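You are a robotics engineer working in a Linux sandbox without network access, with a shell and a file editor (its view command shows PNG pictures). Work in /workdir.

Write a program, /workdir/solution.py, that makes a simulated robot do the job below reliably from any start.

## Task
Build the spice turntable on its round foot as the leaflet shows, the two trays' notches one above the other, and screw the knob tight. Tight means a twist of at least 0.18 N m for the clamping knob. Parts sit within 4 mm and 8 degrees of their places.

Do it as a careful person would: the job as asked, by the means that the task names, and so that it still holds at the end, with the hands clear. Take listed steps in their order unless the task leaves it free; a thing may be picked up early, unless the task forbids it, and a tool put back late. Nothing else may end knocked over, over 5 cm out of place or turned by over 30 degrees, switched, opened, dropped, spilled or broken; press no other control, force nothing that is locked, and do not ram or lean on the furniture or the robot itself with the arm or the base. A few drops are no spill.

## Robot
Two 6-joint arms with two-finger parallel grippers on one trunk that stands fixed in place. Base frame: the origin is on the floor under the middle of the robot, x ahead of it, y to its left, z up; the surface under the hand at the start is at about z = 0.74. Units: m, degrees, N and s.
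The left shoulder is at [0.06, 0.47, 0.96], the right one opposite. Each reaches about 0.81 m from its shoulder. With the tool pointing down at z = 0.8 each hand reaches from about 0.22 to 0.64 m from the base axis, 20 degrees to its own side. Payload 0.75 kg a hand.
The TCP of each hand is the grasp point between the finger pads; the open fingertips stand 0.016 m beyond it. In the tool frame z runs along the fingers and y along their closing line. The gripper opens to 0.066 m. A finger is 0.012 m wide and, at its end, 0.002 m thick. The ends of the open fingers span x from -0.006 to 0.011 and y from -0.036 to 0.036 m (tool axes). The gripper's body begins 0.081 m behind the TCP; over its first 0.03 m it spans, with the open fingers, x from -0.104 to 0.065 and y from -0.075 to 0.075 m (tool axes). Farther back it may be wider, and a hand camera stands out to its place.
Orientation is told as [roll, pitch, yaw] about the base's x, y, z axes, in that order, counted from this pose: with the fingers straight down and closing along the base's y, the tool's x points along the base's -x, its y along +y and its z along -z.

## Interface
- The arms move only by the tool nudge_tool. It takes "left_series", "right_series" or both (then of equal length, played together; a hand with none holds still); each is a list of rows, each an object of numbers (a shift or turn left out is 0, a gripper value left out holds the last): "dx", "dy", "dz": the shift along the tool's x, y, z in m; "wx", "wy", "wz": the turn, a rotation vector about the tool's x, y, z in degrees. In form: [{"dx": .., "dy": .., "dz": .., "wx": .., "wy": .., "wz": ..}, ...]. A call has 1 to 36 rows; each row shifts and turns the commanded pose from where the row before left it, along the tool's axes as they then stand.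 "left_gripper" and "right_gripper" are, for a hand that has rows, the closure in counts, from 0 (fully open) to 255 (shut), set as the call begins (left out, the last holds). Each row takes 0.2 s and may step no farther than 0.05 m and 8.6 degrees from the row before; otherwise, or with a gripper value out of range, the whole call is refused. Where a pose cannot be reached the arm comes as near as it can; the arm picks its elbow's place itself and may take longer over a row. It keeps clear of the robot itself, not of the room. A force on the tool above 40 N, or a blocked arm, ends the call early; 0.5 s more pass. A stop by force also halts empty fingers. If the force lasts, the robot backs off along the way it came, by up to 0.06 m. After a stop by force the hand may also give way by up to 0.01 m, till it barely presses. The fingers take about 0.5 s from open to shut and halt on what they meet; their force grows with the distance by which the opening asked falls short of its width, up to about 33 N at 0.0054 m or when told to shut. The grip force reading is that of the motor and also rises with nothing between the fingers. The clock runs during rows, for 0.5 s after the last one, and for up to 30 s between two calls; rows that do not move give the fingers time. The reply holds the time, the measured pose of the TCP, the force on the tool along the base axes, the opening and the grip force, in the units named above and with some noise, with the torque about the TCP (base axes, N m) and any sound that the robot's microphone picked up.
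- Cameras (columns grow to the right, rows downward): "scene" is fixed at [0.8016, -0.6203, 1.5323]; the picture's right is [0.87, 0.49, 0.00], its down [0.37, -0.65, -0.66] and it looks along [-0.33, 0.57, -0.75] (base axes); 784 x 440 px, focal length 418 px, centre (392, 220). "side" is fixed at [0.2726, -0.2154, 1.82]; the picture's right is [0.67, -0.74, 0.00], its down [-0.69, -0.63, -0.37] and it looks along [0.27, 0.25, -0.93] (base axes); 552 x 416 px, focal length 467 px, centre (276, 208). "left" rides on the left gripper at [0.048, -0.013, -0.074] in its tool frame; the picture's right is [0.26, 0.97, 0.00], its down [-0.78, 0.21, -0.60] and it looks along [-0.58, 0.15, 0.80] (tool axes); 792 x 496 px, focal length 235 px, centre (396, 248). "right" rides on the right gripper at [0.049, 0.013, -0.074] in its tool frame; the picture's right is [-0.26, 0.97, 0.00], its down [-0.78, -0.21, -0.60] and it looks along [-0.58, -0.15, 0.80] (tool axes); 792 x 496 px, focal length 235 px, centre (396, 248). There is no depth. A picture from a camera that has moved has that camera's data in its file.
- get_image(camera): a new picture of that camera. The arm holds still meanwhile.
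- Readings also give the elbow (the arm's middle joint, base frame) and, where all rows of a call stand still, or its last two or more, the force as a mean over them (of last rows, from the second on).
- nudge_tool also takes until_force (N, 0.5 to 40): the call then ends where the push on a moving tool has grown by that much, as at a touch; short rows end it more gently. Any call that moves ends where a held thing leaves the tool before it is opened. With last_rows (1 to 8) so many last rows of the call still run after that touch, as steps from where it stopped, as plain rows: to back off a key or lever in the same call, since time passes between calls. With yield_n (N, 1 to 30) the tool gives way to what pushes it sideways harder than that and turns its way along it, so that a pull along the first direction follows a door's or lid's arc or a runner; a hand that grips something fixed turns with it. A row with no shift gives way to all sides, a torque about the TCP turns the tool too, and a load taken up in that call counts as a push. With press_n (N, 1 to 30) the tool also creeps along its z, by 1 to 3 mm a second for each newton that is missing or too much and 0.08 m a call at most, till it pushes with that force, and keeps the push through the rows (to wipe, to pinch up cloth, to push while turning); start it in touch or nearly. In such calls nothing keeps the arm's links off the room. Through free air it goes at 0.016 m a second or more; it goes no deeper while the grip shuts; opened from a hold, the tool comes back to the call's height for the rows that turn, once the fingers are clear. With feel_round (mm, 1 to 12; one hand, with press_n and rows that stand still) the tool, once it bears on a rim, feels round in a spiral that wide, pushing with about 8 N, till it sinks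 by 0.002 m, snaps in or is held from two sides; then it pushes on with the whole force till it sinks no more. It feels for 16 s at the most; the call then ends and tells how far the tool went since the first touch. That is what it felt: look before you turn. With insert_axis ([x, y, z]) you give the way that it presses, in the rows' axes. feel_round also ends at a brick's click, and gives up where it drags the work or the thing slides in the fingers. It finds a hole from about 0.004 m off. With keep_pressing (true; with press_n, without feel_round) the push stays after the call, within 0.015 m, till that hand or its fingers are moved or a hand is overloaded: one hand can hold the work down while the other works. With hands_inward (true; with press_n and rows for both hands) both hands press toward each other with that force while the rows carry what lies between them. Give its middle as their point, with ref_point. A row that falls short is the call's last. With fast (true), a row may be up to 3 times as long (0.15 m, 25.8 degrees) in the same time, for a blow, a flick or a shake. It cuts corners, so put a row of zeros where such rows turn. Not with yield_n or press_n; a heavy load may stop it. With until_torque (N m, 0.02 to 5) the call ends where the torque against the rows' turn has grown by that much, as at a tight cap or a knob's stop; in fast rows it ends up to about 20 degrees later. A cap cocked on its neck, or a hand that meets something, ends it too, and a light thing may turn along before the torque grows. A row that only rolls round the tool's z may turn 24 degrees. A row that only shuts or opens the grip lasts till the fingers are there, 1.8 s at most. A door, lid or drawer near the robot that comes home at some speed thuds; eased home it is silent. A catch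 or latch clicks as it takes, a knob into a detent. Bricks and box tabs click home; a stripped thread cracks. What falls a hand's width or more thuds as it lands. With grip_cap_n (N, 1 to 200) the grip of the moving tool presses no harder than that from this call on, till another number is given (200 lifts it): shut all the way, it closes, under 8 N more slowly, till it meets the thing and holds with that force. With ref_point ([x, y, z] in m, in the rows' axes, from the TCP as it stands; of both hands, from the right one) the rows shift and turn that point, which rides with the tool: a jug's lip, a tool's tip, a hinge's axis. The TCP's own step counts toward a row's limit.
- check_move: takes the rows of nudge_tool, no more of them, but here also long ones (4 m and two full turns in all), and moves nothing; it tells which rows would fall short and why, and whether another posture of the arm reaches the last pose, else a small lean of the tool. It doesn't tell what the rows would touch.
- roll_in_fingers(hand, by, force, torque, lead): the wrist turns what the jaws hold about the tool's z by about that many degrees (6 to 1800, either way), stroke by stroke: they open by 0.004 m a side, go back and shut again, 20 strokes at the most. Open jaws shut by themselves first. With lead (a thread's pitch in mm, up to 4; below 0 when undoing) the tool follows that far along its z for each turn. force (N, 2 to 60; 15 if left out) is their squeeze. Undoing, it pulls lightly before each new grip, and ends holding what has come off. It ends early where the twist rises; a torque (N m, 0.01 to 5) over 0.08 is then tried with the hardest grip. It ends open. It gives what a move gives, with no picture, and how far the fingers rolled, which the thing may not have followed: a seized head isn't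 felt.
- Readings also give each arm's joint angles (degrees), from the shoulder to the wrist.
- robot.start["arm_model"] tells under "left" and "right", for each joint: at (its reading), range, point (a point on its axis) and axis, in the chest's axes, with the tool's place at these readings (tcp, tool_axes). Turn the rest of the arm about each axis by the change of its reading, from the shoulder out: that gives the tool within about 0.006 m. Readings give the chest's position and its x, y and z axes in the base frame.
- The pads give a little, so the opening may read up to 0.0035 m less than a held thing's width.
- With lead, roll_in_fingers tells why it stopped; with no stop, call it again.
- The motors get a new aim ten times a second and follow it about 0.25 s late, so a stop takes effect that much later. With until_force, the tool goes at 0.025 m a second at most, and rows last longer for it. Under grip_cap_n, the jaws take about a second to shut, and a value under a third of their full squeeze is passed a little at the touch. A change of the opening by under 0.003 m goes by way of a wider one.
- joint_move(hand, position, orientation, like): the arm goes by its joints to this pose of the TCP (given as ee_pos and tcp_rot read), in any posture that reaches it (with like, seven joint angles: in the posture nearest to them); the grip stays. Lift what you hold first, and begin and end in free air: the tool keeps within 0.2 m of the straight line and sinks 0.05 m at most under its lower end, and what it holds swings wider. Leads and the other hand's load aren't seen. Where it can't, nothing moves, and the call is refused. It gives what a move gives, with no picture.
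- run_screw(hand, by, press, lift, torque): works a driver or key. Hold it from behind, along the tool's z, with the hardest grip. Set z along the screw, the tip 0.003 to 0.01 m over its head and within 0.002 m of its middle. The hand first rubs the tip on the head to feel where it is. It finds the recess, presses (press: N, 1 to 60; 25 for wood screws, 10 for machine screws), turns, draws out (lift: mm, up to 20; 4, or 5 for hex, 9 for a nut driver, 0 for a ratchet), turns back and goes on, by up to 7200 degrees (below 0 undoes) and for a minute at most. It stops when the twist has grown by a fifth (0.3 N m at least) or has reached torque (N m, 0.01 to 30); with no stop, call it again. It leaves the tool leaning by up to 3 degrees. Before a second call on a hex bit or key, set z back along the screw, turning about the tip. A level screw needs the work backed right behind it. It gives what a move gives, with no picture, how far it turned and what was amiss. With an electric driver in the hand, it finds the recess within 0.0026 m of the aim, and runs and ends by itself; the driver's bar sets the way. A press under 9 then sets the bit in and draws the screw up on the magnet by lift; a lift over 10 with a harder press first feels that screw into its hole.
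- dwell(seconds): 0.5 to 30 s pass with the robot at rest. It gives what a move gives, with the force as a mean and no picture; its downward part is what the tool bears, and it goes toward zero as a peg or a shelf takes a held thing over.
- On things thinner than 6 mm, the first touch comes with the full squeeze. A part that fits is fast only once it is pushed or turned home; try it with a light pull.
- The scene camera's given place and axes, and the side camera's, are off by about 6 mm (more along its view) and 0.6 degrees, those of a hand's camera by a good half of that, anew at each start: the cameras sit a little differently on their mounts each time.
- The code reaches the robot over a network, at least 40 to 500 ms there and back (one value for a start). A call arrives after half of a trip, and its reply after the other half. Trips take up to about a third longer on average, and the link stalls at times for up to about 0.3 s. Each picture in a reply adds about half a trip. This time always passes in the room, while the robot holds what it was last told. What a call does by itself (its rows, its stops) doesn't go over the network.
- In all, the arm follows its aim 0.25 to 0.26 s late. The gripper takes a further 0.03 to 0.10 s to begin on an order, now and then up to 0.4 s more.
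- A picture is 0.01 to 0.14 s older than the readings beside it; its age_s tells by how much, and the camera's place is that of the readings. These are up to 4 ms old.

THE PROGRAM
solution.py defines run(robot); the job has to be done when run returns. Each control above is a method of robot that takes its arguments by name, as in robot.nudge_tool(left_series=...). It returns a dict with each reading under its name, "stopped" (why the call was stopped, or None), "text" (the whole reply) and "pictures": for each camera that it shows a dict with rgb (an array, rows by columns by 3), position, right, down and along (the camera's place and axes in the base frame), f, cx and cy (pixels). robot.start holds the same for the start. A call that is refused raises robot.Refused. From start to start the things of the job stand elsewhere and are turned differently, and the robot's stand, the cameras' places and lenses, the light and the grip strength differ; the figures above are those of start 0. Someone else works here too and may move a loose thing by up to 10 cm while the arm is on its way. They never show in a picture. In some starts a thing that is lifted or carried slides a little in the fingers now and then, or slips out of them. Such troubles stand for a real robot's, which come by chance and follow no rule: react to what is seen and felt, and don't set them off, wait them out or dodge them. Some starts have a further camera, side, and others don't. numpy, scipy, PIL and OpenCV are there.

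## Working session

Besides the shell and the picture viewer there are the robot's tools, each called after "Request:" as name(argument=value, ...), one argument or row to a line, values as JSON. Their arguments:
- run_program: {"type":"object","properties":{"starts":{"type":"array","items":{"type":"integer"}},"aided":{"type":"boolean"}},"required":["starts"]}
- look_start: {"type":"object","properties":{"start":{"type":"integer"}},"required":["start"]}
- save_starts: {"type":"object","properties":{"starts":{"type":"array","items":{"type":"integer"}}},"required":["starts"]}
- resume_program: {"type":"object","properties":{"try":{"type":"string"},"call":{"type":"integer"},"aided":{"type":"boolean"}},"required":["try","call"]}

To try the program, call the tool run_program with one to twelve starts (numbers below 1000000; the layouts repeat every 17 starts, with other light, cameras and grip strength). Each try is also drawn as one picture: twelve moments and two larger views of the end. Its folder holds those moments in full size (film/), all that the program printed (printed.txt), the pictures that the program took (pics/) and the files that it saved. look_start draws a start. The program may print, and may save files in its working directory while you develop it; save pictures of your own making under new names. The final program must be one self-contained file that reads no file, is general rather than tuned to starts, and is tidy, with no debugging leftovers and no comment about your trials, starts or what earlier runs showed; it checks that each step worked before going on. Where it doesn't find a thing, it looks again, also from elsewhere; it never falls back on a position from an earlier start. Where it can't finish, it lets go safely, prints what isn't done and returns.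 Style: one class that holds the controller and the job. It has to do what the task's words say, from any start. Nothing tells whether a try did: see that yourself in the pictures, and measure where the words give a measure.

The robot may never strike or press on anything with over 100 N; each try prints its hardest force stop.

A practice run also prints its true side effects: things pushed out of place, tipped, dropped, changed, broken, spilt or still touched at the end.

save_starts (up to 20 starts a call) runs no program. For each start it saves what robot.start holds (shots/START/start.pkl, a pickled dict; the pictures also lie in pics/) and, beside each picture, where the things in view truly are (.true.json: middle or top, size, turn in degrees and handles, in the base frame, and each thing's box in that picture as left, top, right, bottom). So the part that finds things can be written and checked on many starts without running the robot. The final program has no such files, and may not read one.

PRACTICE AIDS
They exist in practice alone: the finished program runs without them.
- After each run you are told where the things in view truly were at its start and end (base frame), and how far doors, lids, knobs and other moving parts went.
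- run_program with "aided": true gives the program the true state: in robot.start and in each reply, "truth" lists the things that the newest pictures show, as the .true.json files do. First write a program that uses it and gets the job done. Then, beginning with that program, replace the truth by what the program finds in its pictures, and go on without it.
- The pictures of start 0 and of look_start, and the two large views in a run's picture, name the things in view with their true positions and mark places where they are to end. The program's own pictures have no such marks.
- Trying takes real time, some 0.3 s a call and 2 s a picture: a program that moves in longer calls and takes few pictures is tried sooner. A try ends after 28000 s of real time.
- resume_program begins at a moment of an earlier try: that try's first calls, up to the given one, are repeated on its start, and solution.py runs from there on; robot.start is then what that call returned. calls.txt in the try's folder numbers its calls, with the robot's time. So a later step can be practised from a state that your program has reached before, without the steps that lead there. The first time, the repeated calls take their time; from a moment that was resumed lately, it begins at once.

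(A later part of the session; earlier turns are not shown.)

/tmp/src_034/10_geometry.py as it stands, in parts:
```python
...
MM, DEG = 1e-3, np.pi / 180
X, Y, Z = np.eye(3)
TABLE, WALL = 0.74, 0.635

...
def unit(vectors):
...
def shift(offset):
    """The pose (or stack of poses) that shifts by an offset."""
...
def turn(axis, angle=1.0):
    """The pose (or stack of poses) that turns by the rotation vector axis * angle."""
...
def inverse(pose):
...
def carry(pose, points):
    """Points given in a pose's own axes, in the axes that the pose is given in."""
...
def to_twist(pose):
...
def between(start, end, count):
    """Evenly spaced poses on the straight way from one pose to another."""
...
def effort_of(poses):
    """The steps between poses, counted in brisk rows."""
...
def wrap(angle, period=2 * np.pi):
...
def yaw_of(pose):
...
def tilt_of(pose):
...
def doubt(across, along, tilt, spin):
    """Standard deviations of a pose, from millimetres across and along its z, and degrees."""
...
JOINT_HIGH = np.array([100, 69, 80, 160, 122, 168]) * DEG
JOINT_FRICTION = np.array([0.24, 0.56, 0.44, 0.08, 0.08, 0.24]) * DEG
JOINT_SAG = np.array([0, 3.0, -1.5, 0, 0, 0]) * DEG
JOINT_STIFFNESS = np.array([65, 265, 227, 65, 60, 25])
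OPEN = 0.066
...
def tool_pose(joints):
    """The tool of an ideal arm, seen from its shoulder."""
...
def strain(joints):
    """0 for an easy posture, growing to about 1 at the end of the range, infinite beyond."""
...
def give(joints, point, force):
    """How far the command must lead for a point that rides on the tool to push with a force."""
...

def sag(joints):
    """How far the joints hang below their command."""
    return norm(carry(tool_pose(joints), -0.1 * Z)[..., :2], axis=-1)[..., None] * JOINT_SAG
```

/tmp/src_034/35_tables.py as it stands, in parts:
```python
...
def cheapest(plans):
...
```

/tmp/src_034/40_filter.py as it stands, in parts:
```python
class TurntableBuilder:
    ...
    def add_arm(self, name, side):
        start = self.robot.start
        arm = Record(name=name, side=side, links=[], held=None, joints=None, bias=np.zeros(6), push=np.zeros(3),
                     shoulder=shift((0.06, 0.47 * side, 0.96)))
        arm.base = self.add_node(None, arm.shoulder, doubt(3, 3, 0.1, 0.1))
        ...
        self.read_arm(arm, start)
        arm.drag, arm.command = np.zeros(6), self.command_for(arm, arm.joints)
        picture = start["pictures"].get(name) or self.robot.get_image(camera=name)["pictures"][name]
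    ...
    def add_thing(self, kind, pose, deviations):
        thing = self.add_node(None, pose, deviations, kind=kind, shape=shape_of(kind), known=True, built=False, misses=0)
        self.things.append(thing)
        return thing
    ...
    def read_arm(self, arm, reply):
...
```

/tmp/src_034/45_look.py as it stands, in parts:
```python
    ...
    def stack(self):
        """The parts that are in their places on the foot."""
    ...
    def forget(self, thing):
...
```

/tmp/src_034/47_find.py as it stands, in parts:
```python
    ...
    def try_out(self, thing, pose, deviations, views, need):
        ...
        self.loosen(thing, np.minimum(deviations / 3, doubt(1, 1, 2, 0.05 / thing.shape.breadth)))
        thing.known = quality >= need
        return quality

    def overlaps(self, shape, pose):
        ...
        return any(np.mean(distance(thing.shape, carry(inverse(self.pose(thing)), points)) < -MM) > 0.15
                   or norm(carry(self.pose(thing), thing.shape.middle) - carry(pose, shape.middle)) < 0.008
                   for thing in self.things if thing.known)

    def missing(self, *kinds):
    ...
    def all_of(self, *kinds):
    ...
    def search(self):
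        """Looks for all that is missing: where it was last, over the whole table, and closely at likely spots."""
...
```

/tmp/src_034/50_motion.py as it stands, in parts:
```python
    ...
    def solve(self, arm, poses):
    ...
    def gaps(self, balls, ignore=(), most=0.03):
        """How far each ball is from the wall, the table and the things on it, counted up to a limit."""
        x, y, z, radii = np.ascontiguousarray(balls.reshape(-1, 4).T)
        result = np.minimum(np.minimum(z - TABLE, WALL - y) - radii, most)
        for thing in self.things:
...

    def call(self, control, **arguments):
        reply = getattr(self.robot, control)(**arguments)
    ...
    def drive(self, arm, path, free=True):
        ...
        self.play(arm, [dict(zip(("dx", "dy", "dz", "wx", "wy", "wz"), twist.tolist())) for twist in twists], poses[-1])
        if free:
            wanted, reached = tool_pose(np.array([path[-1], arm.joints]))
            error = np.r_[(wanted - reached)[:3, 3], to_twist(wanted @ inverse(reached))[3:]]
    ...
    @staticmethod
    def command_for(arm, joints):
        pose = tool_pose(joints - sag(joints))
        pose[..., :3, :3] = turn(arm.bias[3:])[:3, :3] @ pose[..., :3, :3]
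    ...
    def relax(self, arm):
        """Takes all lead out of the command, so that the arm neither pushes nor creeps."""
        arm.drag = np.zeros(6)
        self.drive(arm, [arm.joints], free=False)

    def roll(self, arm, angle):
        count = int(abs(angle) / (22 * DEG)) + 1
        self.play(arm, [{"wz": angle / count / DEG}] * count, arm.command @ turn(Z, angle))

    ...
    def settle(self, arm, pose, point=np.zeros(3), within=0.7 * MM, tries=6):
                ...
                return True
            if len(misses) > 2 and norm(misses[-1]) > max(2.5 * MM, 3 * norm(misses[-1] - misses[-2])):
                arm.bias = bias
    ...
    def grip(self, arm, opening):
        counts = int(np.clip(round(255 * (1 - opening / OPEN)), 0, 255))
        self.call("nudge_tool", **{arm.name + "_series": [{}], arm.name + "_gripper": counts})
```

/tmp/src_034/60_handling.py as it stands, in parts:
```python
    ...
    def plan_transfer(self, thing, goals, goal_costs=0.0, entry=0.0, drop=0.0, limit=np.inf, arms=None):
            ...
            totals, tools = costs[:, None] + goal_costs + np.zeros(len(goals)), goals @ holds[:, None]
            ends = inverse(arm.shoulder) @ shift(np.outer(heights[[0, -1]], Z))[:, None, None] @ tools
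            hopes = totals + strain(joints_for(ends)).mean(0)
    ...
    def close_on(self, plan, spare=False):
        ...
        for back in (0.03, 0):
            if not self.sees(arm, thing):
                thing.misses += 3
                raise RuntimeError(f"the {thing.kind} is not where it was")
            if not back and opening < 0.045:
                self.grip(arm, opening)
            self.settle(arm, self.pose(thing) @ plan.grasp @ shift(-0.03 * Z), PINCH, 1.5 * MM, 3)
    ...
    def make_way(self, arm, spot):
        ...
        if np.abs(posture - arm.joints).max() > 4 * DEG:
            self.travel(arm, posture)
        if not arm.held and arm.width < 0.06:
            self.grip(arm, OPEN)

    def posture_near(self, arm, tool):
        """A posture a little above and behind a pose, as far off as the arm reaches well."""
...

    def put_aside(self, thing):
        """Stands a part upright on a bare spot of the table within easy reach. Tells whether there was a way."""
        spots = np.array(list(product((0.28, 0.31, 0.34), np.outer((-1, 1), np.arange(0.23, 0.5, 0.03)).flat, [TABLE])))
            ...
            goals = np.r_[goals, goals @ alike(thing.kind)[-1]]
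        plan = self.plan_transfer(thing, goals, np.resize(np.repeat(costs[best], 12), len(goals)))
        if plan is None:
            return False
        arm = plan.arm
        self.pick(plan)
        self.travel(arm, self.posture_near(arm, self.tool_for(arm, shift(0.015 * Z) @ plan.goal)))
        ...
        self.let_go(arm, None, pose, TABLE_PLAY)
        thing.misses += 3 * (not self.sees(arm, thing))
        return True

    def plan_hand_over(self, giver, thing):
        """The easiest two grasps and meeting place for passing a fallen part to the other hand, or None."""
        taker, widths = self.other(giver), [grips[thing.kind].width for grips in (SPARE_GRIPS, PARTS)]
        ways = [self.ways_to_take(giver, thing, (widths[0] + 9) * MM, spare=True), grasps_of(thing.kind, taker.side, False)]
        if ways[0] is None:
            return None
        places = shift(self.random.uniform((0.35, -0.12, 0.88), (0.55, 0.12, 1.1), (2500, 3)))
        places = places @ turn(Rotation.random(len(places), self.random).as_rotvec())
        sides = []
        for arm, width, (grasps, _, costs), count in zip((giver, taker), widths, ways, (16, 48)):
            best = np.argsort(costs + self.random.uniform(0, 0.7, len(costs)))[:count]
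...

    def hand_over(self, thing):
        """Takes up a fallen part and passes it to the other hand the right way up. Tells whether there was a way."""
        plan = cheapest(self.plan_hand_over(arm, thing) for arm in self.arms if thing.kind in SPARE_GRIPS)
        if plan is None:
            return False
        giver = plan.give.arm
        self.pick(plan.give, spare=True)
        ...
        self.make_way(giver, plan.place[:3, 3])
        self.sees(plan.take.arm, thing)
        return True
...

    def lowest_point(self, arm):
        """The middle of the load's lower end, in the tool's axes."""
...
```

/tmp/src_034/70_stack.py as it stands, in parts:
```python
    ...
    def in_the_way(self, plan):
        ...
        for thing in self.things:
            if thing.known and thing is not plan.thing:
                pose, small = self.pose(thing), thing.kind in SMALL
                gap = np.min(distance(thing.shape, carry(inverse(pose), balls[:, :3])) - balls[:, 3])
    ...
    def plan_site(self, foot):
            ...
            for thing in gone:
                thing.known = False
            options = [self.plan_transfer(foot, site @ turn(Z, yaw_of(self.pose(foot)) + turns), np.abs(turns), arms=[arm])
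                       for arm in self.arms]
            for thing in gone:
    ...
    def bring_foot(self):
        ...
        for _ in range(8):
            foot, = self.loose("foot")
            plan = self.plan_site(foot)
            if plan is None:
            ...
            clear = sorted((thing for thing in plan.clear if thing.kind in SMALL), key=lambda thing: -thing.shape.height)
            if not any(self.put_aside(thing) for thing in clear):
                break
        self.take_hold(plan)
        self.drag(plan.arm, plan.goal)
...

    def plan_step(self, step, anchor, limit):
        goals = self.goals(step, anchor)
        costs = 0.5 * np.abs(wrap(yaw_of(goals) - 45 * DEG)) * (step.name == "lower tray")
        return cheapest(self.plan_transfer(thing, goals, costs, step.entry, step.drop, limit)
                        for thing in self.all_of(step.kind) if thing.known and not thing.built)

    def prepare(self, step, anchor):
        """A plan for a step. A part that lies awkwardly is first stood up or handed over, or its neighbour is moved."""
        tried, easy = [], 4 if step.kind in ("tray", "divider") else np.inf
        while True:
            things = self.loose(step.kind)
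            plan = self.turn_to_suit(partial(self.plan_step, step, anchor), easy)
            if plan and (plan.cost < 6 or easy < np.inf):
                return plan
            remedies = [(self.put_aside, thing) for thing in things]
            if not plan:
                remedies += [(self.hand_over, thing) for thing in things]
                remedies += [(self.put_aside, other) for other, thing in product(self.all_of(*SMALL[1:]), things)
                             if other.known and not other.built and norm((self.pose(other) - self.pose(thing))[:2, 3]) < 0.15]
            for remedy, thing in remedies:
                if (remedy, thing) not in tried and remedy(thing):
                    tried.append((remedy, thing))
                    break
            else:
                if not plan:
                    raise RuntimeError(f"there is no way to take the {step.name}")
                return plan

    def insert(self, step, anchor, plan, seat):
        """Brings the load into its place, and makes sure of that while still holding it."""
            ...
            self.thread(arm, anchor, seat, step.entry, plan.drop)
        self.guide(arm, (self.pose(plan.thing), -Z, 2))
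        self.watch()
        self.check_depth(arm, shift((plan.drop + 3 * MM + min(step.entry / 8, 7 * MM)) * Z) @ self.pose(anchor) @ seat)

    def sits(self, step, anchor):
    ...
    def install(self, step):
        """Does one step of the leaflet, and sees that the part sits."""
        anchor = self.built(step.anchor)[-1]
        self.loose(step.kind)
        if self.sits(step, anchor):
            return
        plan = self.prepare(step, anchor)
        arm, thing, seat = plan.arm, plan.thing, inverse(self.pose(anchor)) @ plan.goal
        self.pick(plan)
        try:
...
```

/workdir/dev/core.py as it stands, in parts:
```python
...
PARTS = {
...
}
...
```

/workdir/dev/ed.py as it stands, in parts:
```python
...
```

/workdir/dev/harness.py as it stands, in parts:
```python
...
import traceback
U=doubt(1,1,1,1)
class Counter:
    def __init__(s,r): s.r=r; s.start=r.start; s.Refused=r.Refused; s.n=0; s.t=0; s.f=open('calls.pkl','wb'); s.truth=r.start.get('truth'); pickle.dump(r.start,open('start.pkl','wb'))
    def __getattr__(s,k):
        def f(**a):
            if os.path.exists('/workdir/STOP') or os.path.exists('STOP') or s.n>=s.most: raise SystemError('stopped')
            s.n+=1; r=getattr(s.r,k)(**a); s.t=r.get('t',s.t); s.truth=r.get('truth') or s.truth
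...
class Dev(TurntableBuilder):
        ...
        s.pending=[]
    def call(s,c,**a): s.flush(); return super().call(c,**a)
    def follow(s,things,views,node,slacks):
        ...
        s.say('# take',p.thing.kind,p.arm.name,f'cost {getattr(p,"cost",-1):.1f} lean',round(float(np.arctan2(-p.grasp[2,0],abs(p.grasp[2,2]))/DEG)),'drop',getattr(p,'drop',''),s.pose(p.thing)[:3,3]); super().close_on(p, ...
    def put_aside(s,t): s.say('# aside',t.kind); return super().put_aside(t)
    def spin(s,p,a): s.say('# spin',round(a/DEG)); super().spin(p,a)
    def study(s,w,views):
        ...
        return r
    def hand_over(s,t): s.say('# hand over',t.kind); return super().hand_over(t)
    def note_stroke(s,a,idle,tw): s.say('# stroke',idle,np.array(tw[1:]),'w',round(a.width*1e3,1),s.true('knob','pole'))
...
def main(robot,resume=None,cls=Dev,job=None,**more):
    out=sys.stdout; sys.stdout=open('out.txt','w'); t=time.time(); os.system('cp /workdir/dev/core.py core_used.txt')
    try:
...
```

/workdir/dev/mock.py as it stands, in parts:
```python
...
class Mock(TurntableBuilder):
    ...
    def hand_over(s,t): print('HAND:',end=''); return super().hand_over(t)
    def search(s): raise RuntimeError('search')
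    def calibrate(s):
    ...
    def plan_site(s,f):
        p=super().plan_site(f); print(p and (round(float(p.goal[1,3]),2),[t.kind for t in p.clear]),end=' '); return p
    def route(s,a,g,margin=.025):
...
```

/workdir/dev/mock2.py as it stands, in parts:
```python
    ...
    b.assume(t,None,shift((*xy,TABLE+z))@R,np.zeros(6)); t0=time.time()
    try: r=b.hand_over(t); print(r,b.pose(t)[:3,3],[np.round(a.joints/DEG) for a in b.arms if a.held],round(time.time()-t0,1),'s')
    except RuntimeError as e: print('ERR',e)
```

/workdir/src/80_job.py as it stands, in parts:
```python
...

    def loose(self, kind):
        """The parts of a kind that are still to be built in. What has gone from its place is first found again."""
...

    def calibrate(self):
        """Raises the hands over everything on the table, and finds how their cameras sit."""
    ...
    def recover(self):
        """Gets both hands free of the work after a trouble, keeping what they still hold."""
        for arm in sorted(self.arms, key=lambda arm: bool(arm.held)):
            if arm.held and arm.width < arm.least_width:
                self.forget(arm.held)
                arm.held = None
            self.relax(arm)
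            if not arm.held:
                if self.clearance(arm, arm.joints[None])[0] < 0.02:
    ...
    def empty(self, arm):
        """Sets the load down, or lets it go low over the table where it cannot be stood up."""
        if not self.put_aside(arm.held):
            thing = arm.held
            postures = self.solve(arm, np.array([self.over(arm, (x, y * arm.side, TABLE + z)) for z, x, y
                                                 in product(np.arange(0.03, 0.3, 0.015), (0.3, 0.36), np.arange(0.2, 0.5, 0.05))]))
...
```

```bash
cd /workdir && cat > /tmp/e.py <<'E'
import sys; sys.path.insert(0,'/workdir/dev')
from ed import sub
def cut(p,a,b,new):
    s=open('/workdir/'+p).read(); i=s.index(a); j=s.index(b,i) if b else len(s); open('/workdir/'+p,'w').write(s[:i]+new+s[j:])
sub('src/10_geometry.py','TABLE, WALL = 0.74, 0.635','TABLE = 0.74\nWALLS = {"left": 0.635, "right": 0.675}',
'''JOINT_FRICTION = np.array([0.24, 0.56, 0.44, 0.08, 0.08, 0.24]) * DEG
JOINT_SAG = np.array([0, 3.0, -1.5, 0, 0, 0]) * DEG
''','',
'''def sag(joints):
    """How far the joints hang below their command."""
    return norm(carry(tool_pose(joints), -0.1 * Z)[..., :2], axis=-1)[..., None] * JOINT_SAG
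''','''def lag(joints, trend):
    """How far weight and friction keep the joints behind their command after moving one way (-1 to 1)."""
    reach = norm(carry(tool_pose(joints), -0.1 * Z)[..., :2], axis=-1)[..., None]
    friction = (0.27, 0.05, 0.36, 0.08, 0.08, 0.24) + reach * (0, 1.4, 0.2, 0, 0, 0)
    return (friction * trend - reach * (0, 3.4, -1.5, 0, 0, 0)) * DEG
''')
sub('src/40_filter.py','''push=np.zeros(3),
                     shoulder=shift((0.06, 0.47 * side, 0.96)))''','''push=np.zeros(3),
                     trend=np.zeros(6), shoulder=shift((0.06, 0.47 * side, 0.96)), wall=WALLS[name], leaning=False)''',
'arm.drag, arm.command = np.zeros(6), self.command_for(arm, arm.joints)','arm.command = self.command_for(arm, arm.joints, arm.trend)',
'known=True, built=False, misses=0)','known=True, built=False,\n                              dropped=False, misses=0)')
sub('src/50_motion.py','''How far each ball is from the wall,''','How far each ball is from the walls,',
'result = np.minimum(np.minimum(z - TABLE, WALL - y) - radii, most)','result = np.minimum(np.min([z - TABLE] + [arm.wall - arm.side * y for arm in self.arms], 0) - radii, most)')
cut('src/50_motion.py','    def call(self, control','        if free:\n','''    def send(self, arm, way, **more):
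        """One call that leads the command along poses, a row for each step."""
        twists = np.round(to_twist(inverse(way[:-1]) @ way[1:]) / (1, 1, 1, DEG, DEG, DEG), 8)
        rows = [dict(zip(("dx", "dy", "dz", "wx", "wy", "wz"), twist.tolist())) for twist in twists]
        reply = self.robot.nudge_tool(**{arm.name + "_series": rows}, **more)
        stop = reply["stopped"] or "out of reach" * ("out of reach" in reply["text"])
        arm.command = way[-1]
        for each in self.arms:
            self.read_arm(each, reply)
            each.leaning = any(each.name in line and "leant on" in line for line in reply["text"].splitlines())
            if stop and (each is arm or f"({each.name} hand)" in stop):
                each.trend, each.bias, each.command = np.zeros(6), np.zeros(6), tool_pose(each.joints)
        if stop:
            raise RuntimeError(f"the {arm.name} arm's move was cut short: {stop}")

    def play(self, arm, poses):
        """Leads the command through poses. An arm that comes to lean on something goes back the way it came."""
        for first in range(0, len(poses), 36):
            way, free = np.r_[[arm.command], poses[first:first + 36]], not arm.leaning
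            self.send(arm, way)
            if arm.leaning and free:
                arm.wall = max(arm.wall - 0.03, 0.57)
                self.send(arm, way[::-1])
                raise RuntimeError(f"the {arm.name} arm has met something")
        if arm.held and arm.width < arm.least_width:
            raise RuntimeError(f"the {arm.held.kind} has slipped out")

    def drive(self, arm, path, free=True):
        """Runs through postures, a row each, with the command leading by the joints' lag.

        In free air, what is left of the error teaches the bias.
        """
        trends, arm.push = [], np.zeros(3)
        for last, joints in zip([arm.joints, *path], path):
            arm.trend = np.clip(arm.trend + (joints - last) / (0.06 * DEG), -1, 1)
            trends.append(arm.trend)
        poses = np.r_[[arm.command], self.command_for(arm, np.array(path), np.array(trends))]
        cuts = (effort_of(poses) / 1.3).astype(int)
        self.play(arm, np.concatenate([between(a, b, n + 2)[1:] for a, b, n in zip(poses, poses[1:], cuts)]))
''')
sub('src/50_motion.py','''    def command_for(arm, joints):
        pose = tool_pose(joints - sag(joints))''','''    def command_for(arm, joints, trend):
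        pose = tool_pose(joints + lag(joints, trend))''','''        arm.drag = np.zeros(6)
        self.drive''','''        arm.trend = np.zeros(6)
        self.drive''',
'self.play(arm, [{"wz": angle / count / DEG}] * count, arm.command @ turn(Z, angle))','self.play(arm, arm.command @ turn(Z, np.linspace(0, angle, count + 1)[1:]))',
'self.call("nudge_tool", **{arm.name + "_series": [{}], arm.name + "_gripper": counts})','self.send(arm, np.array([arm.command] * 2), **{arm.name + "_gripper": counts})',
'''            if len(misses) > 2 and norm(misses[-1]) > max(2.5 * MM, 3 * norm(misses[-1] - misses[-2])):''',
'''            held_back = norm(np.maximum(misses[-1], (-np.inf, -np.inf, 0)))
            if len(misses) > 2 and held_back > max(2.5 * MM, 3 * norm(misses[-1] - misses[-2])):''')
sub('src/47_find.py','''        thing.known = quality >= need
        return quality''','''        thing.known = False
        thing.known = quality >= need and not self.overlaps(thing.shape, self.pose(thing))
        return quality''','''carry(pose, shape.middle)) < 0.008
''','''carry(pose, shape.middle))
                   < (0.02 if shape is thing.shape else 0.008)
''','''                self.travel(arm, posture)
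                views.append''','''                self.travel(arm, posture)
                self.open_wide(arm)
                views.append''')
sub('src/60_handling.py','''            self.travel(arm, posture)
        if not arm.held and arm.width < 0.06:''','''            self.travel(arm, posture)
        self.open_wide(arm)

    def open_wide(self, arm):
        if not arm.held and arm.width < 0.06:''',
'''            ends = inverse(arm.shoulder)''','''            if thing.kind == "foot":
                # What is slid over the table is best pushed by the flat of a finger.
                totals += 4 * (1 - (tools[..., :3, 1] @ unit((goals[0] - self.pose(thing))[:3, 3])) ** 2)
            ends = inverse(arm.shoulder)''',
'''    def put_aside(self, thing):
        """Stands a part upright on a bare spot of the table within easy reach. Tells whether there was a way."""''',
'''    def plan_aside(self, thing):
        """The easiest way to stand a part upright on a bare spot of the table within easy reach, or None."""''',
'''        plan = self.plan_transfer(thing, goals, np.resize(np.repeat(costs[best], 12), len(goals)))
        if plan is None:
            return False
        arm = plan.arm
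''','''        return self.plan_transfer(thing, goals, np.resize(np.repeat(costs[best], 12), len(goals)))

    def put_aside(self, plan):
        arm, thing = plan.arm, plan.thing
''','''        thing.misses += 3 * (not self.sees(arm, thing))
        return True

    def plan_hand_over(self, giver, thing):
''','''        thing.misses += 3 * (not self.sees(arm, thing))

    def plan_clearing(self, thing):
        """The easiest way to put a part's nearest neighbour aside, or None."""
        others = [other for other in self.all_of(*SMALL[1:]) if other.known and not other.built and other is not thing]
        gaps = [norm((self.pose(other) - self.pose(thing))[:2, 3]) for other in others]
        return self.plan_aside(others[np.argmin(gaps)]) if min(gaps, default=1) < 0.12 else None

    def plan_hand_over(self, thing):
        return cheapest(self.plan_meeting(arm, thing) for arm in self.arms if thing.kind in SPARE_GRIPS)

    def plan_meeting(self, giver, thing):
''','''    def hand_over(self, thing):
        """Takes up a fallen part and passes it to the other hand the right way up. Tells whether there was a way."""
        plan = cheapest(self.plan_hand_over(arm, thing) for arm in self.arms if thing.kind in SPARE_GRIPS)
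        if plan is None:
            return False
''','''    def hand_over(self, plan):
        """Takes up a fallen part and passes it to the other hand the right way up."""
''')
cut('src/60_handling.py','        self.sees(plan.take.arm, thing)','    def lowest_point','''        self.sees(plan.take.arm, plan.take.thing)

    def plan_nudge(self, thing):
        """The easiest arm and stroke for pushing a part into the open with shut fingers, or None."""
        points, plans = carry(self.pose(thing), thing.shape.points), []
        middle = np.minimum(points.mean(0), points.min(0) + (1, 1, 0.007))
        for arm, heading, lean in product(self.arms, range(0, 360, 30), (0, 30, 60)):
            way = carry(turn(Z, heading * DEG), X)
            steps = np.outer(np.linspace(0, 0.07, 8), way)
            start = middle + (np.min((points - middle) @ way) - 0.018) * way
            tools = shift(steps) @ self.over(arm, start) @ turn(Y, -lean * DEG) @ shift(-PINCH - 4 * MM * Z)
            raised = shift(3 * MM * Z) @ tools
            cost = strain(self.solve(arm, tools)).max() + self.random.uniform(0, 1.5)
            if np.isfinite(cost) and not any(each.held for each in self.arms):
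                swept = np.concatenate(points + steps[1:6, None] + 3 * MM * Z)
                cost += self.crowding(min(self.room(arm, raised, 0, thing).min(), self.room(arm, raised[0], 0, None)))
                cost += 30 * np.mean(self.gaps(np.pad(swept, ((0, 0), (0, 1))), [thing]) < 0)
                cost -= 1.5 * way @ unit((0.36, 0.25 * arm.side, middle[2]) - middle)
                plans.append(Record(cost=cost, arm=arm, thing=thing, ends=inverse(self.pose(thing)) @ tools[[0, -1]]))
        return cheapest(plans)

    def nudge(self, plan):
        arm, thing = plan.arm, plan.thing
        self.make_way(self.other(arm), self.pose(thing)[:3, 3])
        self.travel(arm, self.posture_near(arm, shift(0.04 * Z) @ self.pose(thing) @ plan.ends[0]))
        if self.sees(arm, thing):
            start, end = self.pose(thing) @ plan.ends
            end[2] = start[2]
            self.grip(arm, 0)
            self.settle(arm, shift(0.025 * Z) @ start, PINCH, 1.5 * MM, 3)
            self.glide(arm, start, free=False)
            self.glide(arm, shift((end - start)[:3, 3]) @ start, 5 * MM, free=False)
            self.glide(arm, shift(0.04 * Z - 0.1 * (end - start)[:3, 3]) @ self.pose(arm.hand))
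        self.forget(thing)

    def drag(self, arm, goal):
        """Slides the load over the table, the command leading by as much as it takes to move it."""
        start, lead = self.pose(arm.held), np.zeros(3)
        way = (goal - start)[:3, 3]
        for pose in [*between(start, goal, int(norm(way) / 0.015) + 2)[1:], goal]:
            self.guide(arm, (shift(lead) @ pose, 5 * unit(way) + 3 * Z, 4))
            lead += 0.4 * np.clip((pose - self.pose(arm.held))[:3, 3], -0.02, 0.02) * (1, 1, 0)
        self.relax(arm)

''')
sub('src/60_handling.py','''            end[2] = start[2]
''','''            stroke = (end - start)[:3, 3] * (1, 1, 0)
''','shift((end - start)[:3, 3]) @ start, 5','shift(stroke) @ start, 5','0.1 * (end - start)[:3, 3])','0.1 * stroke)')
sub('src/70_stack.py','''            if thing.known and thing is not plan.thing:
                pose, small''','''            if thing.known and not thing.parent and thing is not plan.thing:
                pose, small''','turns), np.abs(turns), arms','turns), 3 * np.abs(turns), arms',
'''            if not any(self.put_aside(thing) for thing in clear):
                break
''','''            aside = next(filter(None, map(self.plan_aside, clear)), None)
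            if aside is None:
                break
            self.put_aside(aside)
''','''        self.guide(arm, (self.pose(plan.thing), -Z, 2))
        self.watch()
        self.check_depth(arm, shift((plan.drop + 3 * MM + min(step.entry / 8, 7 * MM)) * Z) @ self.pose(anchor) @ seat)
''','''        self.guide(arm, (self.pose(plan.thing), max(arm.push[2], -4) * Z, 2))
        self.watch()
        self.check_depth(arm, shift((plan.drop + 3 * MM + min(step.entry / 8, 7 * MM)) * Z) @ self.pose(anchor) @ seat)
''','''        anchor = self.built(step.anchor)[-1]
        self.loose(step.kind)
        if self.sits(step, anchor):
            return
''','''        anchor = self.built(step.anchor)[-1]
        self.loose(step.kind)
        if self.sits(step, anchor):
            return
        if not self.built("tray") and norm((SITES - self.pose(*self.built("foot")))[:, :2, 3], axis=1).min() > 0.025:
            self.bring_foot()
''','''            foot, = self.loose("foot")
            plan''','''            foot, = self.located("foot")
            plan''')
cut('src/70_stack.py','    def plan_step(','    def insert(','''    def plan_step(self, step, anchor, limit):
        goals = self.goals(step, anchor)
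        costs = 0.5 * np.abs(wrap(yaw_of(goals) - 45 * DEG)) * (step.name == "lower tray")
        return cheapest(self.plan_transfer(thing, goals, costs, step.entry, step.drop, limit) for thing in self.loose(step.kind))

    def plan_remedy(self, planner, kind, limit):
        return cheapest(plan for plan in map(planner, self.loose(kind)) if plan and plan.cost < limit)

    def prepare(self, step, anchor):
        """A plan for a step. A part that lies awkwardly is first stood up, handed over, or got into the open."""
        remedies = [(self.plan_aside, self.put_aside), (self.plan_hand_over, self.hand_over),
                    (self.plan_nudge, self.nudge), (self.plan_clearing, self.put_aside)]
        broad = step.kind in ("tray", "divider")
        for attempt in range(6):
            self.located(step.kind)
            plan = self.turn_to_suit(partial(self.plan_step, step, anchor), 4 if broad else 50)
            if plan and (plan.cost < 6 or broad or attempt):
                return plan
            for planner, remedy in remedies[:1 if plan else None]:
                way = self.turn_to_suit(partial(self.plan_remedy, planner, step.kind), 50)
                if way:
                    remedy(way)
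                    break
            if not plan and not way:
                break
        raise RuntimeError(f"there is no way to take the {step.name}")

''')
sub('src/70_stack.py','''        self.loose(step.kind)
        if self.sits''','''        self.located(step.kind)
        if self.sits''','''        if not self.sees(arm, thing):
            self.forget(thing)
        if not self.sits(step, anchor):
''','''        if not self.sees(arm, thing):
            self.forget(thing)
        if not self.sits(step, anchor):
            thing.dropped = True
''')
cut('src/80_job.py','    def loose(','    def calibrate','''    def located(self, kind):
        """The parts of a kind whose places are known. What has gone from its place is first looked for."""
        gone = [thing for thing in self.all_of(*PARTS)
                if thing.misses >= 3 and thing not in self.stack() + [arm.held for arm in self.arms]]
        for thing in gone:
            self.forget(thing)
        if gone or self.missing(kind, "foot"):
            self.search()
        if self.missing("foot") or self.missing(kind) and not self.loose(kind):
            raise RuntimeError(f"a {self.missing(kind, 'foot')[0].kind} is not found")
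        return [thing for thing in self.all_of(kind) if thing.known]

    def loose(self, kind):
        """The parts of a kind that may be built in next: one that has been dropped goes first."""
        things = [thing for thing in self.all_of(kind) if thing.known and not thing.built]
        return [thing for thing in things if thing.dropped] or things

''')
sub('src/80_job.py','''        for arm in sorted(self.arms, key=lambda arm: bool(arm.held)):
            if arm.held and arm.width < arm.least_width:
                self.forget(arm.held)
                arm.held = None
            self.relax(arm)
''','''        for arm in sorted(self.arms, key=lambda arm: not arm.held):
            if arm.held and arm.width < arm.least_width:
                self.forget(arm.held)
                arm.held.dropped, arm.held = True, None
            self.relax(arm)
        for arm in sorted(self.arms, key=lambda arm: bool(arm.held)):
''','''        if not self.put_aside(arm.held):
            thing = arm.held
''','''        thing, plan = arm.held, self.plan_aside(arm.held)
        if plan:
            self.put_aside(plan)
        else:
''')
sub('dev/harness.py',"def call(s,c,**a): s.flush(); return super().call(c,**a)","def send(s,*a,**k): s.flush(); return super().send(*a,**k)",
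"def put_aside(s,t): s.say('# aside',t.kind); return super().put_aside(t)","def put_aside(s,p): s.say('# aside',p.thing.kind); return super().put_aside(p)\n    def nudge(s,p): s.say('## nudge',p.thing.kind,p.arm.name,(s.pose(p.thing)@p.ends)[:,:3,3].ravel()); return super().nudge(p)",
"s.say('# hand over',t.kind)","s.say('## hand over',t.give.thing.kind,round(t.cost,1))")
sub('dev/mock.py',"    def search(s)","    def nudge(s,p): print('NUDGE:',end=''); return super().nudge(p)\n    def search(s)",
"[t.kind for t in p.clear])","[t.kind for t in p.clear],round(float(np.arccos(abs((s.pose(f)@p.grasp)[:3,1]@unit((p.goal-s.pose(f))[:3,3])))/DEG)),round(float(wrap(yaw_of(p.goal)-yaw_of(s.pose(f)))/DEG)))")
sub('dev/mock2.py',"r=b.hand_over(t);","r=b.plan_nudge(t); print(r.cost,(b.pose(t)@r.ends)[:,:3,3],(b.pose(t)@r.ends)[0,:3,2],round(time.time()-t0,1)); r=b.hand_over(b.plan_hand_over(t));")
open('/workdir/dev/ed.py','a').write('''def cut(p,a,b,new):
    s=open('/workdir/'+p).read(); i=s.index(a); j=s.index(b,i) if b else len(s); open('/workdir/'+p,'w').write(s[:i]+new+s[j:])
''')
E
python3 /tmp/e.py && ./build.sh && export OMP_NUM_THREADS=1 && (python3 dev/mock.py 0 1 2 3 4 5 6 7 8 > /tmp/m1.txt 2>&1 & python3 dev/mock.py 9 10 11 12 13 14 15 16 > /tmp/m2.txt 2>&1; python3 dev/mock2.py; wait); cat /tmp/m1.txt /tmp/m2.txt | cut -c1-420
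```

```text
9.537257285511725 [[0.41 0.14 0.76]
 [0.41 0.21 0.76]] [ 0. -0. -1.] 0.2
HAND:divL-1.0/10 divR-1.0/-25 None [0.37 0.01 0.89] [array([ 40.,  44.,   4., 107.,  65., -99.])] 2.0 s
5.443072280222472 [[ 0.4  -0.13  0.76]
 [ 0.4  -0.2   0.76]] [ 0.  0. -1.] 0.2
HAND:divR-1.0/10 divL-1.0/30 None [ 0.37 -0.02  0.91] [array([ -42.,   34.,   20., -125.,   61., -134.])] 1.9 s
0.39602837286450376 [[0.42 0.16 0.76]
 [0.39 0.23 0.76]] [ 0. -0. -1.] 0.2
HAND:knoL-1.0/-15 knoR-1.0/0 None [0.39 0.02 0.94] [array([ 37.,  42.,   7., 120.,  75.,   3.])] 2.8 s
-0.07026313320196542 [[ 0.4  -0.15  0.76]
 [ 0.4  -0.22  0.76]] [ 0.  0. -1.] 0.2
HAND:supR-1.0/-10 supL-1.0/30 None [0.36 0.01 0.92] [array([ -43.,   22.,   27., -119.,   40.,  -21.])] 3.3 s
== 0 (0.03, ['pole', 'tube', 'bearing'], 38, -30) ASIDE:polL0.4/35 (0.03, ['tube', 'bearing'], 38, -30) ASIDE:tubL0.4/30 (0.03, ['bearing'], 38, -30) ASIDE:beaR1.0/15 (0.03, [], 38, -30) fooL7.3/50 beaR1.6/10 polL0.2/35 supR1.5/50 traL2.1/30 divL0.9/25 divR0.6/25 tubL0.3/30 supL0.5/30 SPIN80:supL0.2/20 traR0.8/30 divR0.4/20 divL0.6/15 colL1.0/20 SPIN120:colL0.4/20 knoR1.0/10 brace ('right', np.float64(1.0)) | calls 4
== 1 (-0.03, ['bearing', 'collar'], 5, 0) ASIDE:beaL0.9/15 (-0.03, ['collar'], 5, 0) ASIDE:colR1.3/25 (-0.03, [], 5, 0) fooL1.2/20 beaL1.6/10 polR0.2/35 supL1.6/50 traR1.6/30 divL1.4/30 divR0.6/25 tubL0.3/30 supR0.8/35 traL1.5/25 divR0.5/20 divL3.5/-30 colR1.2/20 SPIN40:colR0.3/20 knoL1.9/10 brace ('left', np.float64(0.7)) | calls 451 26 s
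== 2 (-0.03, ['collar'], 30, 15) ASIDE:colR1.2/25 (-0.03, [], 30, 15) fooR3.9/40 beaL1.7/10 polL5.9/75 supR1.6/50 traR2.6/30 divR0.7/25 divR0.7/25 tubL0.3/30 supL0.2/30 traL5.1/-45 divL0.7/25 divL0.7/25 colR1.2/20 knoR0.5/5 brace ('left', np.float64(1.2)) | calls 405 18 s
== 3 (-0.03, ['bearing', 'collar'], 37, 0) ASIDE:beaL0.9/15 (-0.03, ['collar'], 37, 0) ASIDE:colR1.6/25 (-0.03, [], 37, 0) fooL4.6/45 beaL1.6/10 polR0.3/35 supR1.6/50 traL2.2/40 divR0.6/25 divR0.6/25 tubL0.3/30 supL0.3/30 traR0.8/30 divL1.9/25 divL1.1/25 colR1.1/20 knoR0.5/5 brace ('left', np.float64(2.0)) | calls 433 25 s
== 4 (-0.03, ['support', 'bearing'], 14, 0) ASIDE:supL0.6/30 (-0.03, ['bearing'], 14, 0) ASIDE:beaR1.3/20 (-0.03, [], 14, 0) fooL2.4/30 beaR1.5/10 polR0.3/40 supL1.5/50 traL2.2/40 divR0.6/25 divR0.6/25 tubL0.3/30 supL0.3/30 traR0.8/30 divL1.9/35 divL1.0/25 colR1.1/20 knoR0.5/5 brace ('left', np.float64(1.7)) | calls 430 20 s
== 5 (0.03, ['support'], 8, 0) ASIDE:supR0.7/30 (0.03, [], 8, 0) fooL1.9/30 beaL1.5/10 polR0.2/35 supL1.5/50 traL2.0/40 divR0.6/30 divR0.7/30 tubL0.3/30 supR0.3/30 traR1.1/25 divL0.7/15 divL0.7/15 colR1.1/20 SPIN160:colL0.5/20 knoL0.6/-10 brace ('right', np.float64(0.8)) | calls 424 24 s
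== 6 (-0.03, [], 6, 0) fooL1.0/20 beaL1.6/10 polR0.1/35 supR2.5/35 traL2.4/30 divR0.6/25 divR0.6/25 tubL0.4/30 supL0.7/35 traR1.6/35 divL2.1/35 divL1.3/20 colR1.1/20 knoR1.6/20 brace ('left', np.float64(0.9)) | calls 383 17 s
== 7 (0.06, ['knob'], 43, -30) ASIDE:knoL1.3/-10 (0.06, [], 43, -30) fooL5.6/45 beaL1.7/10 polR0.2/35 supL1.5/50 traR1.9/30 divR0.6/25 divR0.6/25 tubL0.5/30 supR0.5/30 traL0.7/30 divL0.5/15 divL0.5/20 colR1.3/25 SPIN160:colL0.4/20 knoL0.5/0 brace ('right', np.float64(0.9)) | calls 427 26 s
== 8 (-0.03, [], 2, 0) fooL0.9/20 beaL1.5/10 polL0.4/40 supR1.5/50 traL2.4/40 divL0.7/25 divR0.8/25 tubL0.3/30 supL0.2/30 traR1.3/35 divR0.5/20 divL0.5/20 colR1.9/35 SPIN120:colR0.3/20 knoR0.6/-10 brace ('left', np.float64(0.7)) | calls 393 26 s
== 9 (-0.03, ['bearing'], 21, 0) ASIDE:beaL1.1/15 (-0.03, [], 21, 0) fooL3.0/35 beaL1.6/10 polR0.4/40 supL1.5/50 traL1.7/30 divL1.0/25 divR0.6/25 tubL0.3/30 SPIN-80:tubR0.4/20 supR1.3/35 traR1.0/25 divR0.4/20 divL0.5/15 colR0.9/25 SPIN120:colR0.4/20 knoR0.6/5 brace ('left', np.float64(0.7)) | calls 438 38 s
== 10 (0.06, ['support'], 2, 0) ASIDE:supR1.1/25 (0.06, [], 2, 0) fooL4.5/30 beaL1.5/10 polR0.3/35 supL1.7/50 traL2.0/30 divR0.6/30 divR0.7/30 tubL0.6/30 supR0.4/30 traR1.8/20 divL0.6/15 divL0.6/15 colR1.1/25 SPIN160:colL0.4/20 knoR1.3/15 brace ('right', np.float64(0.9)) | calls 426 28 s
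== 11 (-0.03, ['bearing', 'knob'], 17, 0) ASIDE:knoR0.7/0 (-0.03, ['bearing'], 17, 0) ASIDE:beaL0.8/15 (-0.03, [], 17, 0) fooL2.2/30 beaL1.6/10 polL1.1/50 supR1.5/50 traL2.5/40 divL0.8/25 divR0.6/25 tubL1.7/-50 supL0.2/30 SPIN-40:polR0.6/20 traR1.0/35 divR0.4/20 divL0.5/15 colR1.0/20 SPIN160:colR0.4/20 knoR0.5/5 brace ('left', np.float64(0.7)) | calls 452 31 s
== 12 (0.03, ['bearing'], 19, 0) ASIDE:beaL1.2/15 (0.03, [], 19, 0) fooL4.9/30 beaL1.6/10 polR0.2/35 supL1.5/50 traL2.1/40 divR0.6/25 divR0.6/25 tubL2.7/55 supR0.2/30 traR1.1/25 divL0.5/20 divL0.5/20 colR1.3/20 SPIN160:colL0.5/20 knoR4.4/50 brace ('right', np.float64(0.7)) | calls 430 24 s
== 13 (-0.03, ['support', 'collar'], 34, 0) ASIDE:supL0.7/25 (-0.03, ['collar'], 34, 0) ASIDE:colL1.8/20 (-0.03, [], 34, 0) fooL4.4/45 beaL1.6/10 polR0.2/30 supL1.5/50 traR1.8/40 divL0.9/25 divR0.6/25 tubL0.4/30 supL0.3/30 SPIN80:supR0.2/20 traL0.7/30 divR0.4/20 divL1.0/25 colL1.3/20 knoR2.1/25 brace ('left', np.float64(0.9)) | calls 451 15 s
== 14 (0.03, [], 4, 0) fooL3.0/15 beaL1.5/10 ASIDE:polL6.5/70 polL0.2/35 supR1.8/50 traL2.1/30 divL0.9/25 divR0.6/25 tubL0.5/30 supL0.3/25 SPIN80:supL0.2/20 traR0.8/30 divR0.4/20 divL0.6/20 colR1.2/25 SPIN120:colL0.4/20 knoR3.4/30 brace ('right', np.float64(1.0)) | calls 433 21 s
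== 15 (-0.03, ['knob'], 2, 0) ASIDE:knoR0.9/0 (-0.03, [], 2, 0) fooL1.0/20 ASIDE:beaL4.0/40 beaL1.7/10 polR0.3/40 supL2.0/50 traL1.6/30 divL1.2/25 divR0.6/30 tubL0.3/30 supR1.2/20 traR1.1/25 divR0.5/20 SPIN40:traR0.3/20 divL1.6/20 colR1.1/20 knoR0.5/5 brace ('left', np.float64(0.7)) | calls 438 27 s
== 16 (0.03, ['knob'], 1, 0) ASIDE:knoL1.1/0 (0.03, [], 1, 0) fooL1.0/20 beaL2.1/10 polR3.6/70 supL2.1/30 traL2.0/40 divR0.6/30 divR0.7/30 tubL1.1/40 supR0.3/30 traR2.0/25 divL0.6/15 divL0.6/15 colR1.1/20 SPIN160:colL0.4/20 knoL0.5/5 brace ('right', np.float64(0.9)) | calls 418 28 s
```

```bash
cd /workdir && cat > /tmp/e.py <<'E'
import sys; sys.path.insert(0,'/workdir/dev')
from ed import *
sub('dev/harness.py',"    def spin(s,p,a):",'''    chance={}; drop_now=False; drops=0
    def bring_over(s,arm,*a):
        s.dice=getattr(s,'dice',None) or np.random.default_rng(START)
        s.drop_now=s.dice.random()<s.chance.get(arm.held.kind,s.chance.get('*',0))*(.3 if arm.held.dropped else 1)
        try: super().bring_over(arm,*a)
        finally: s.drop_now=False
    def play(s,arm,poses):
        if s.drop_now and arm.held:
            s.drop_now=False; k=max(int(len(poses)*s.dice.uniform(.15,1)),1); super().play(arm,poses[:k])
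            s.say('## TEST DROP',arm.held.kind,s.pose(arm.held)[:3,3]); s.grip(arm,arm.width+.012); s.grip(arm,0); poses=poses[k-1:k]
        super().play(arm,poses)
    def lift(s,arm):
        r=super().lift(arm); s.say('# lifted',arm.held.kind,r,err(s.robot.truth,arm.held.kind,s.pose(arm.held)),'T',round(tilt_of(s.pose(arm.held))/DEG)); return r
    def spin(s,p,a):''',"U=doubt(1,1,1,1)","U=doubt(1,1,1,1)\nSTART=int(os.getcwd().split('start')[-1]) if 'start' in os.getcwd() else 0")
E
python3 /tmp/e.py; cat > solution.py <<'E'
import sys;sys.path.insert(0,'/workdir/dev')
from harness import *
def run(robot): main(robot,most_troubles=14,chance={'*':.3,'tray':.1} if START in(37,38,39) else {})
E
```

```text
(no output)
```

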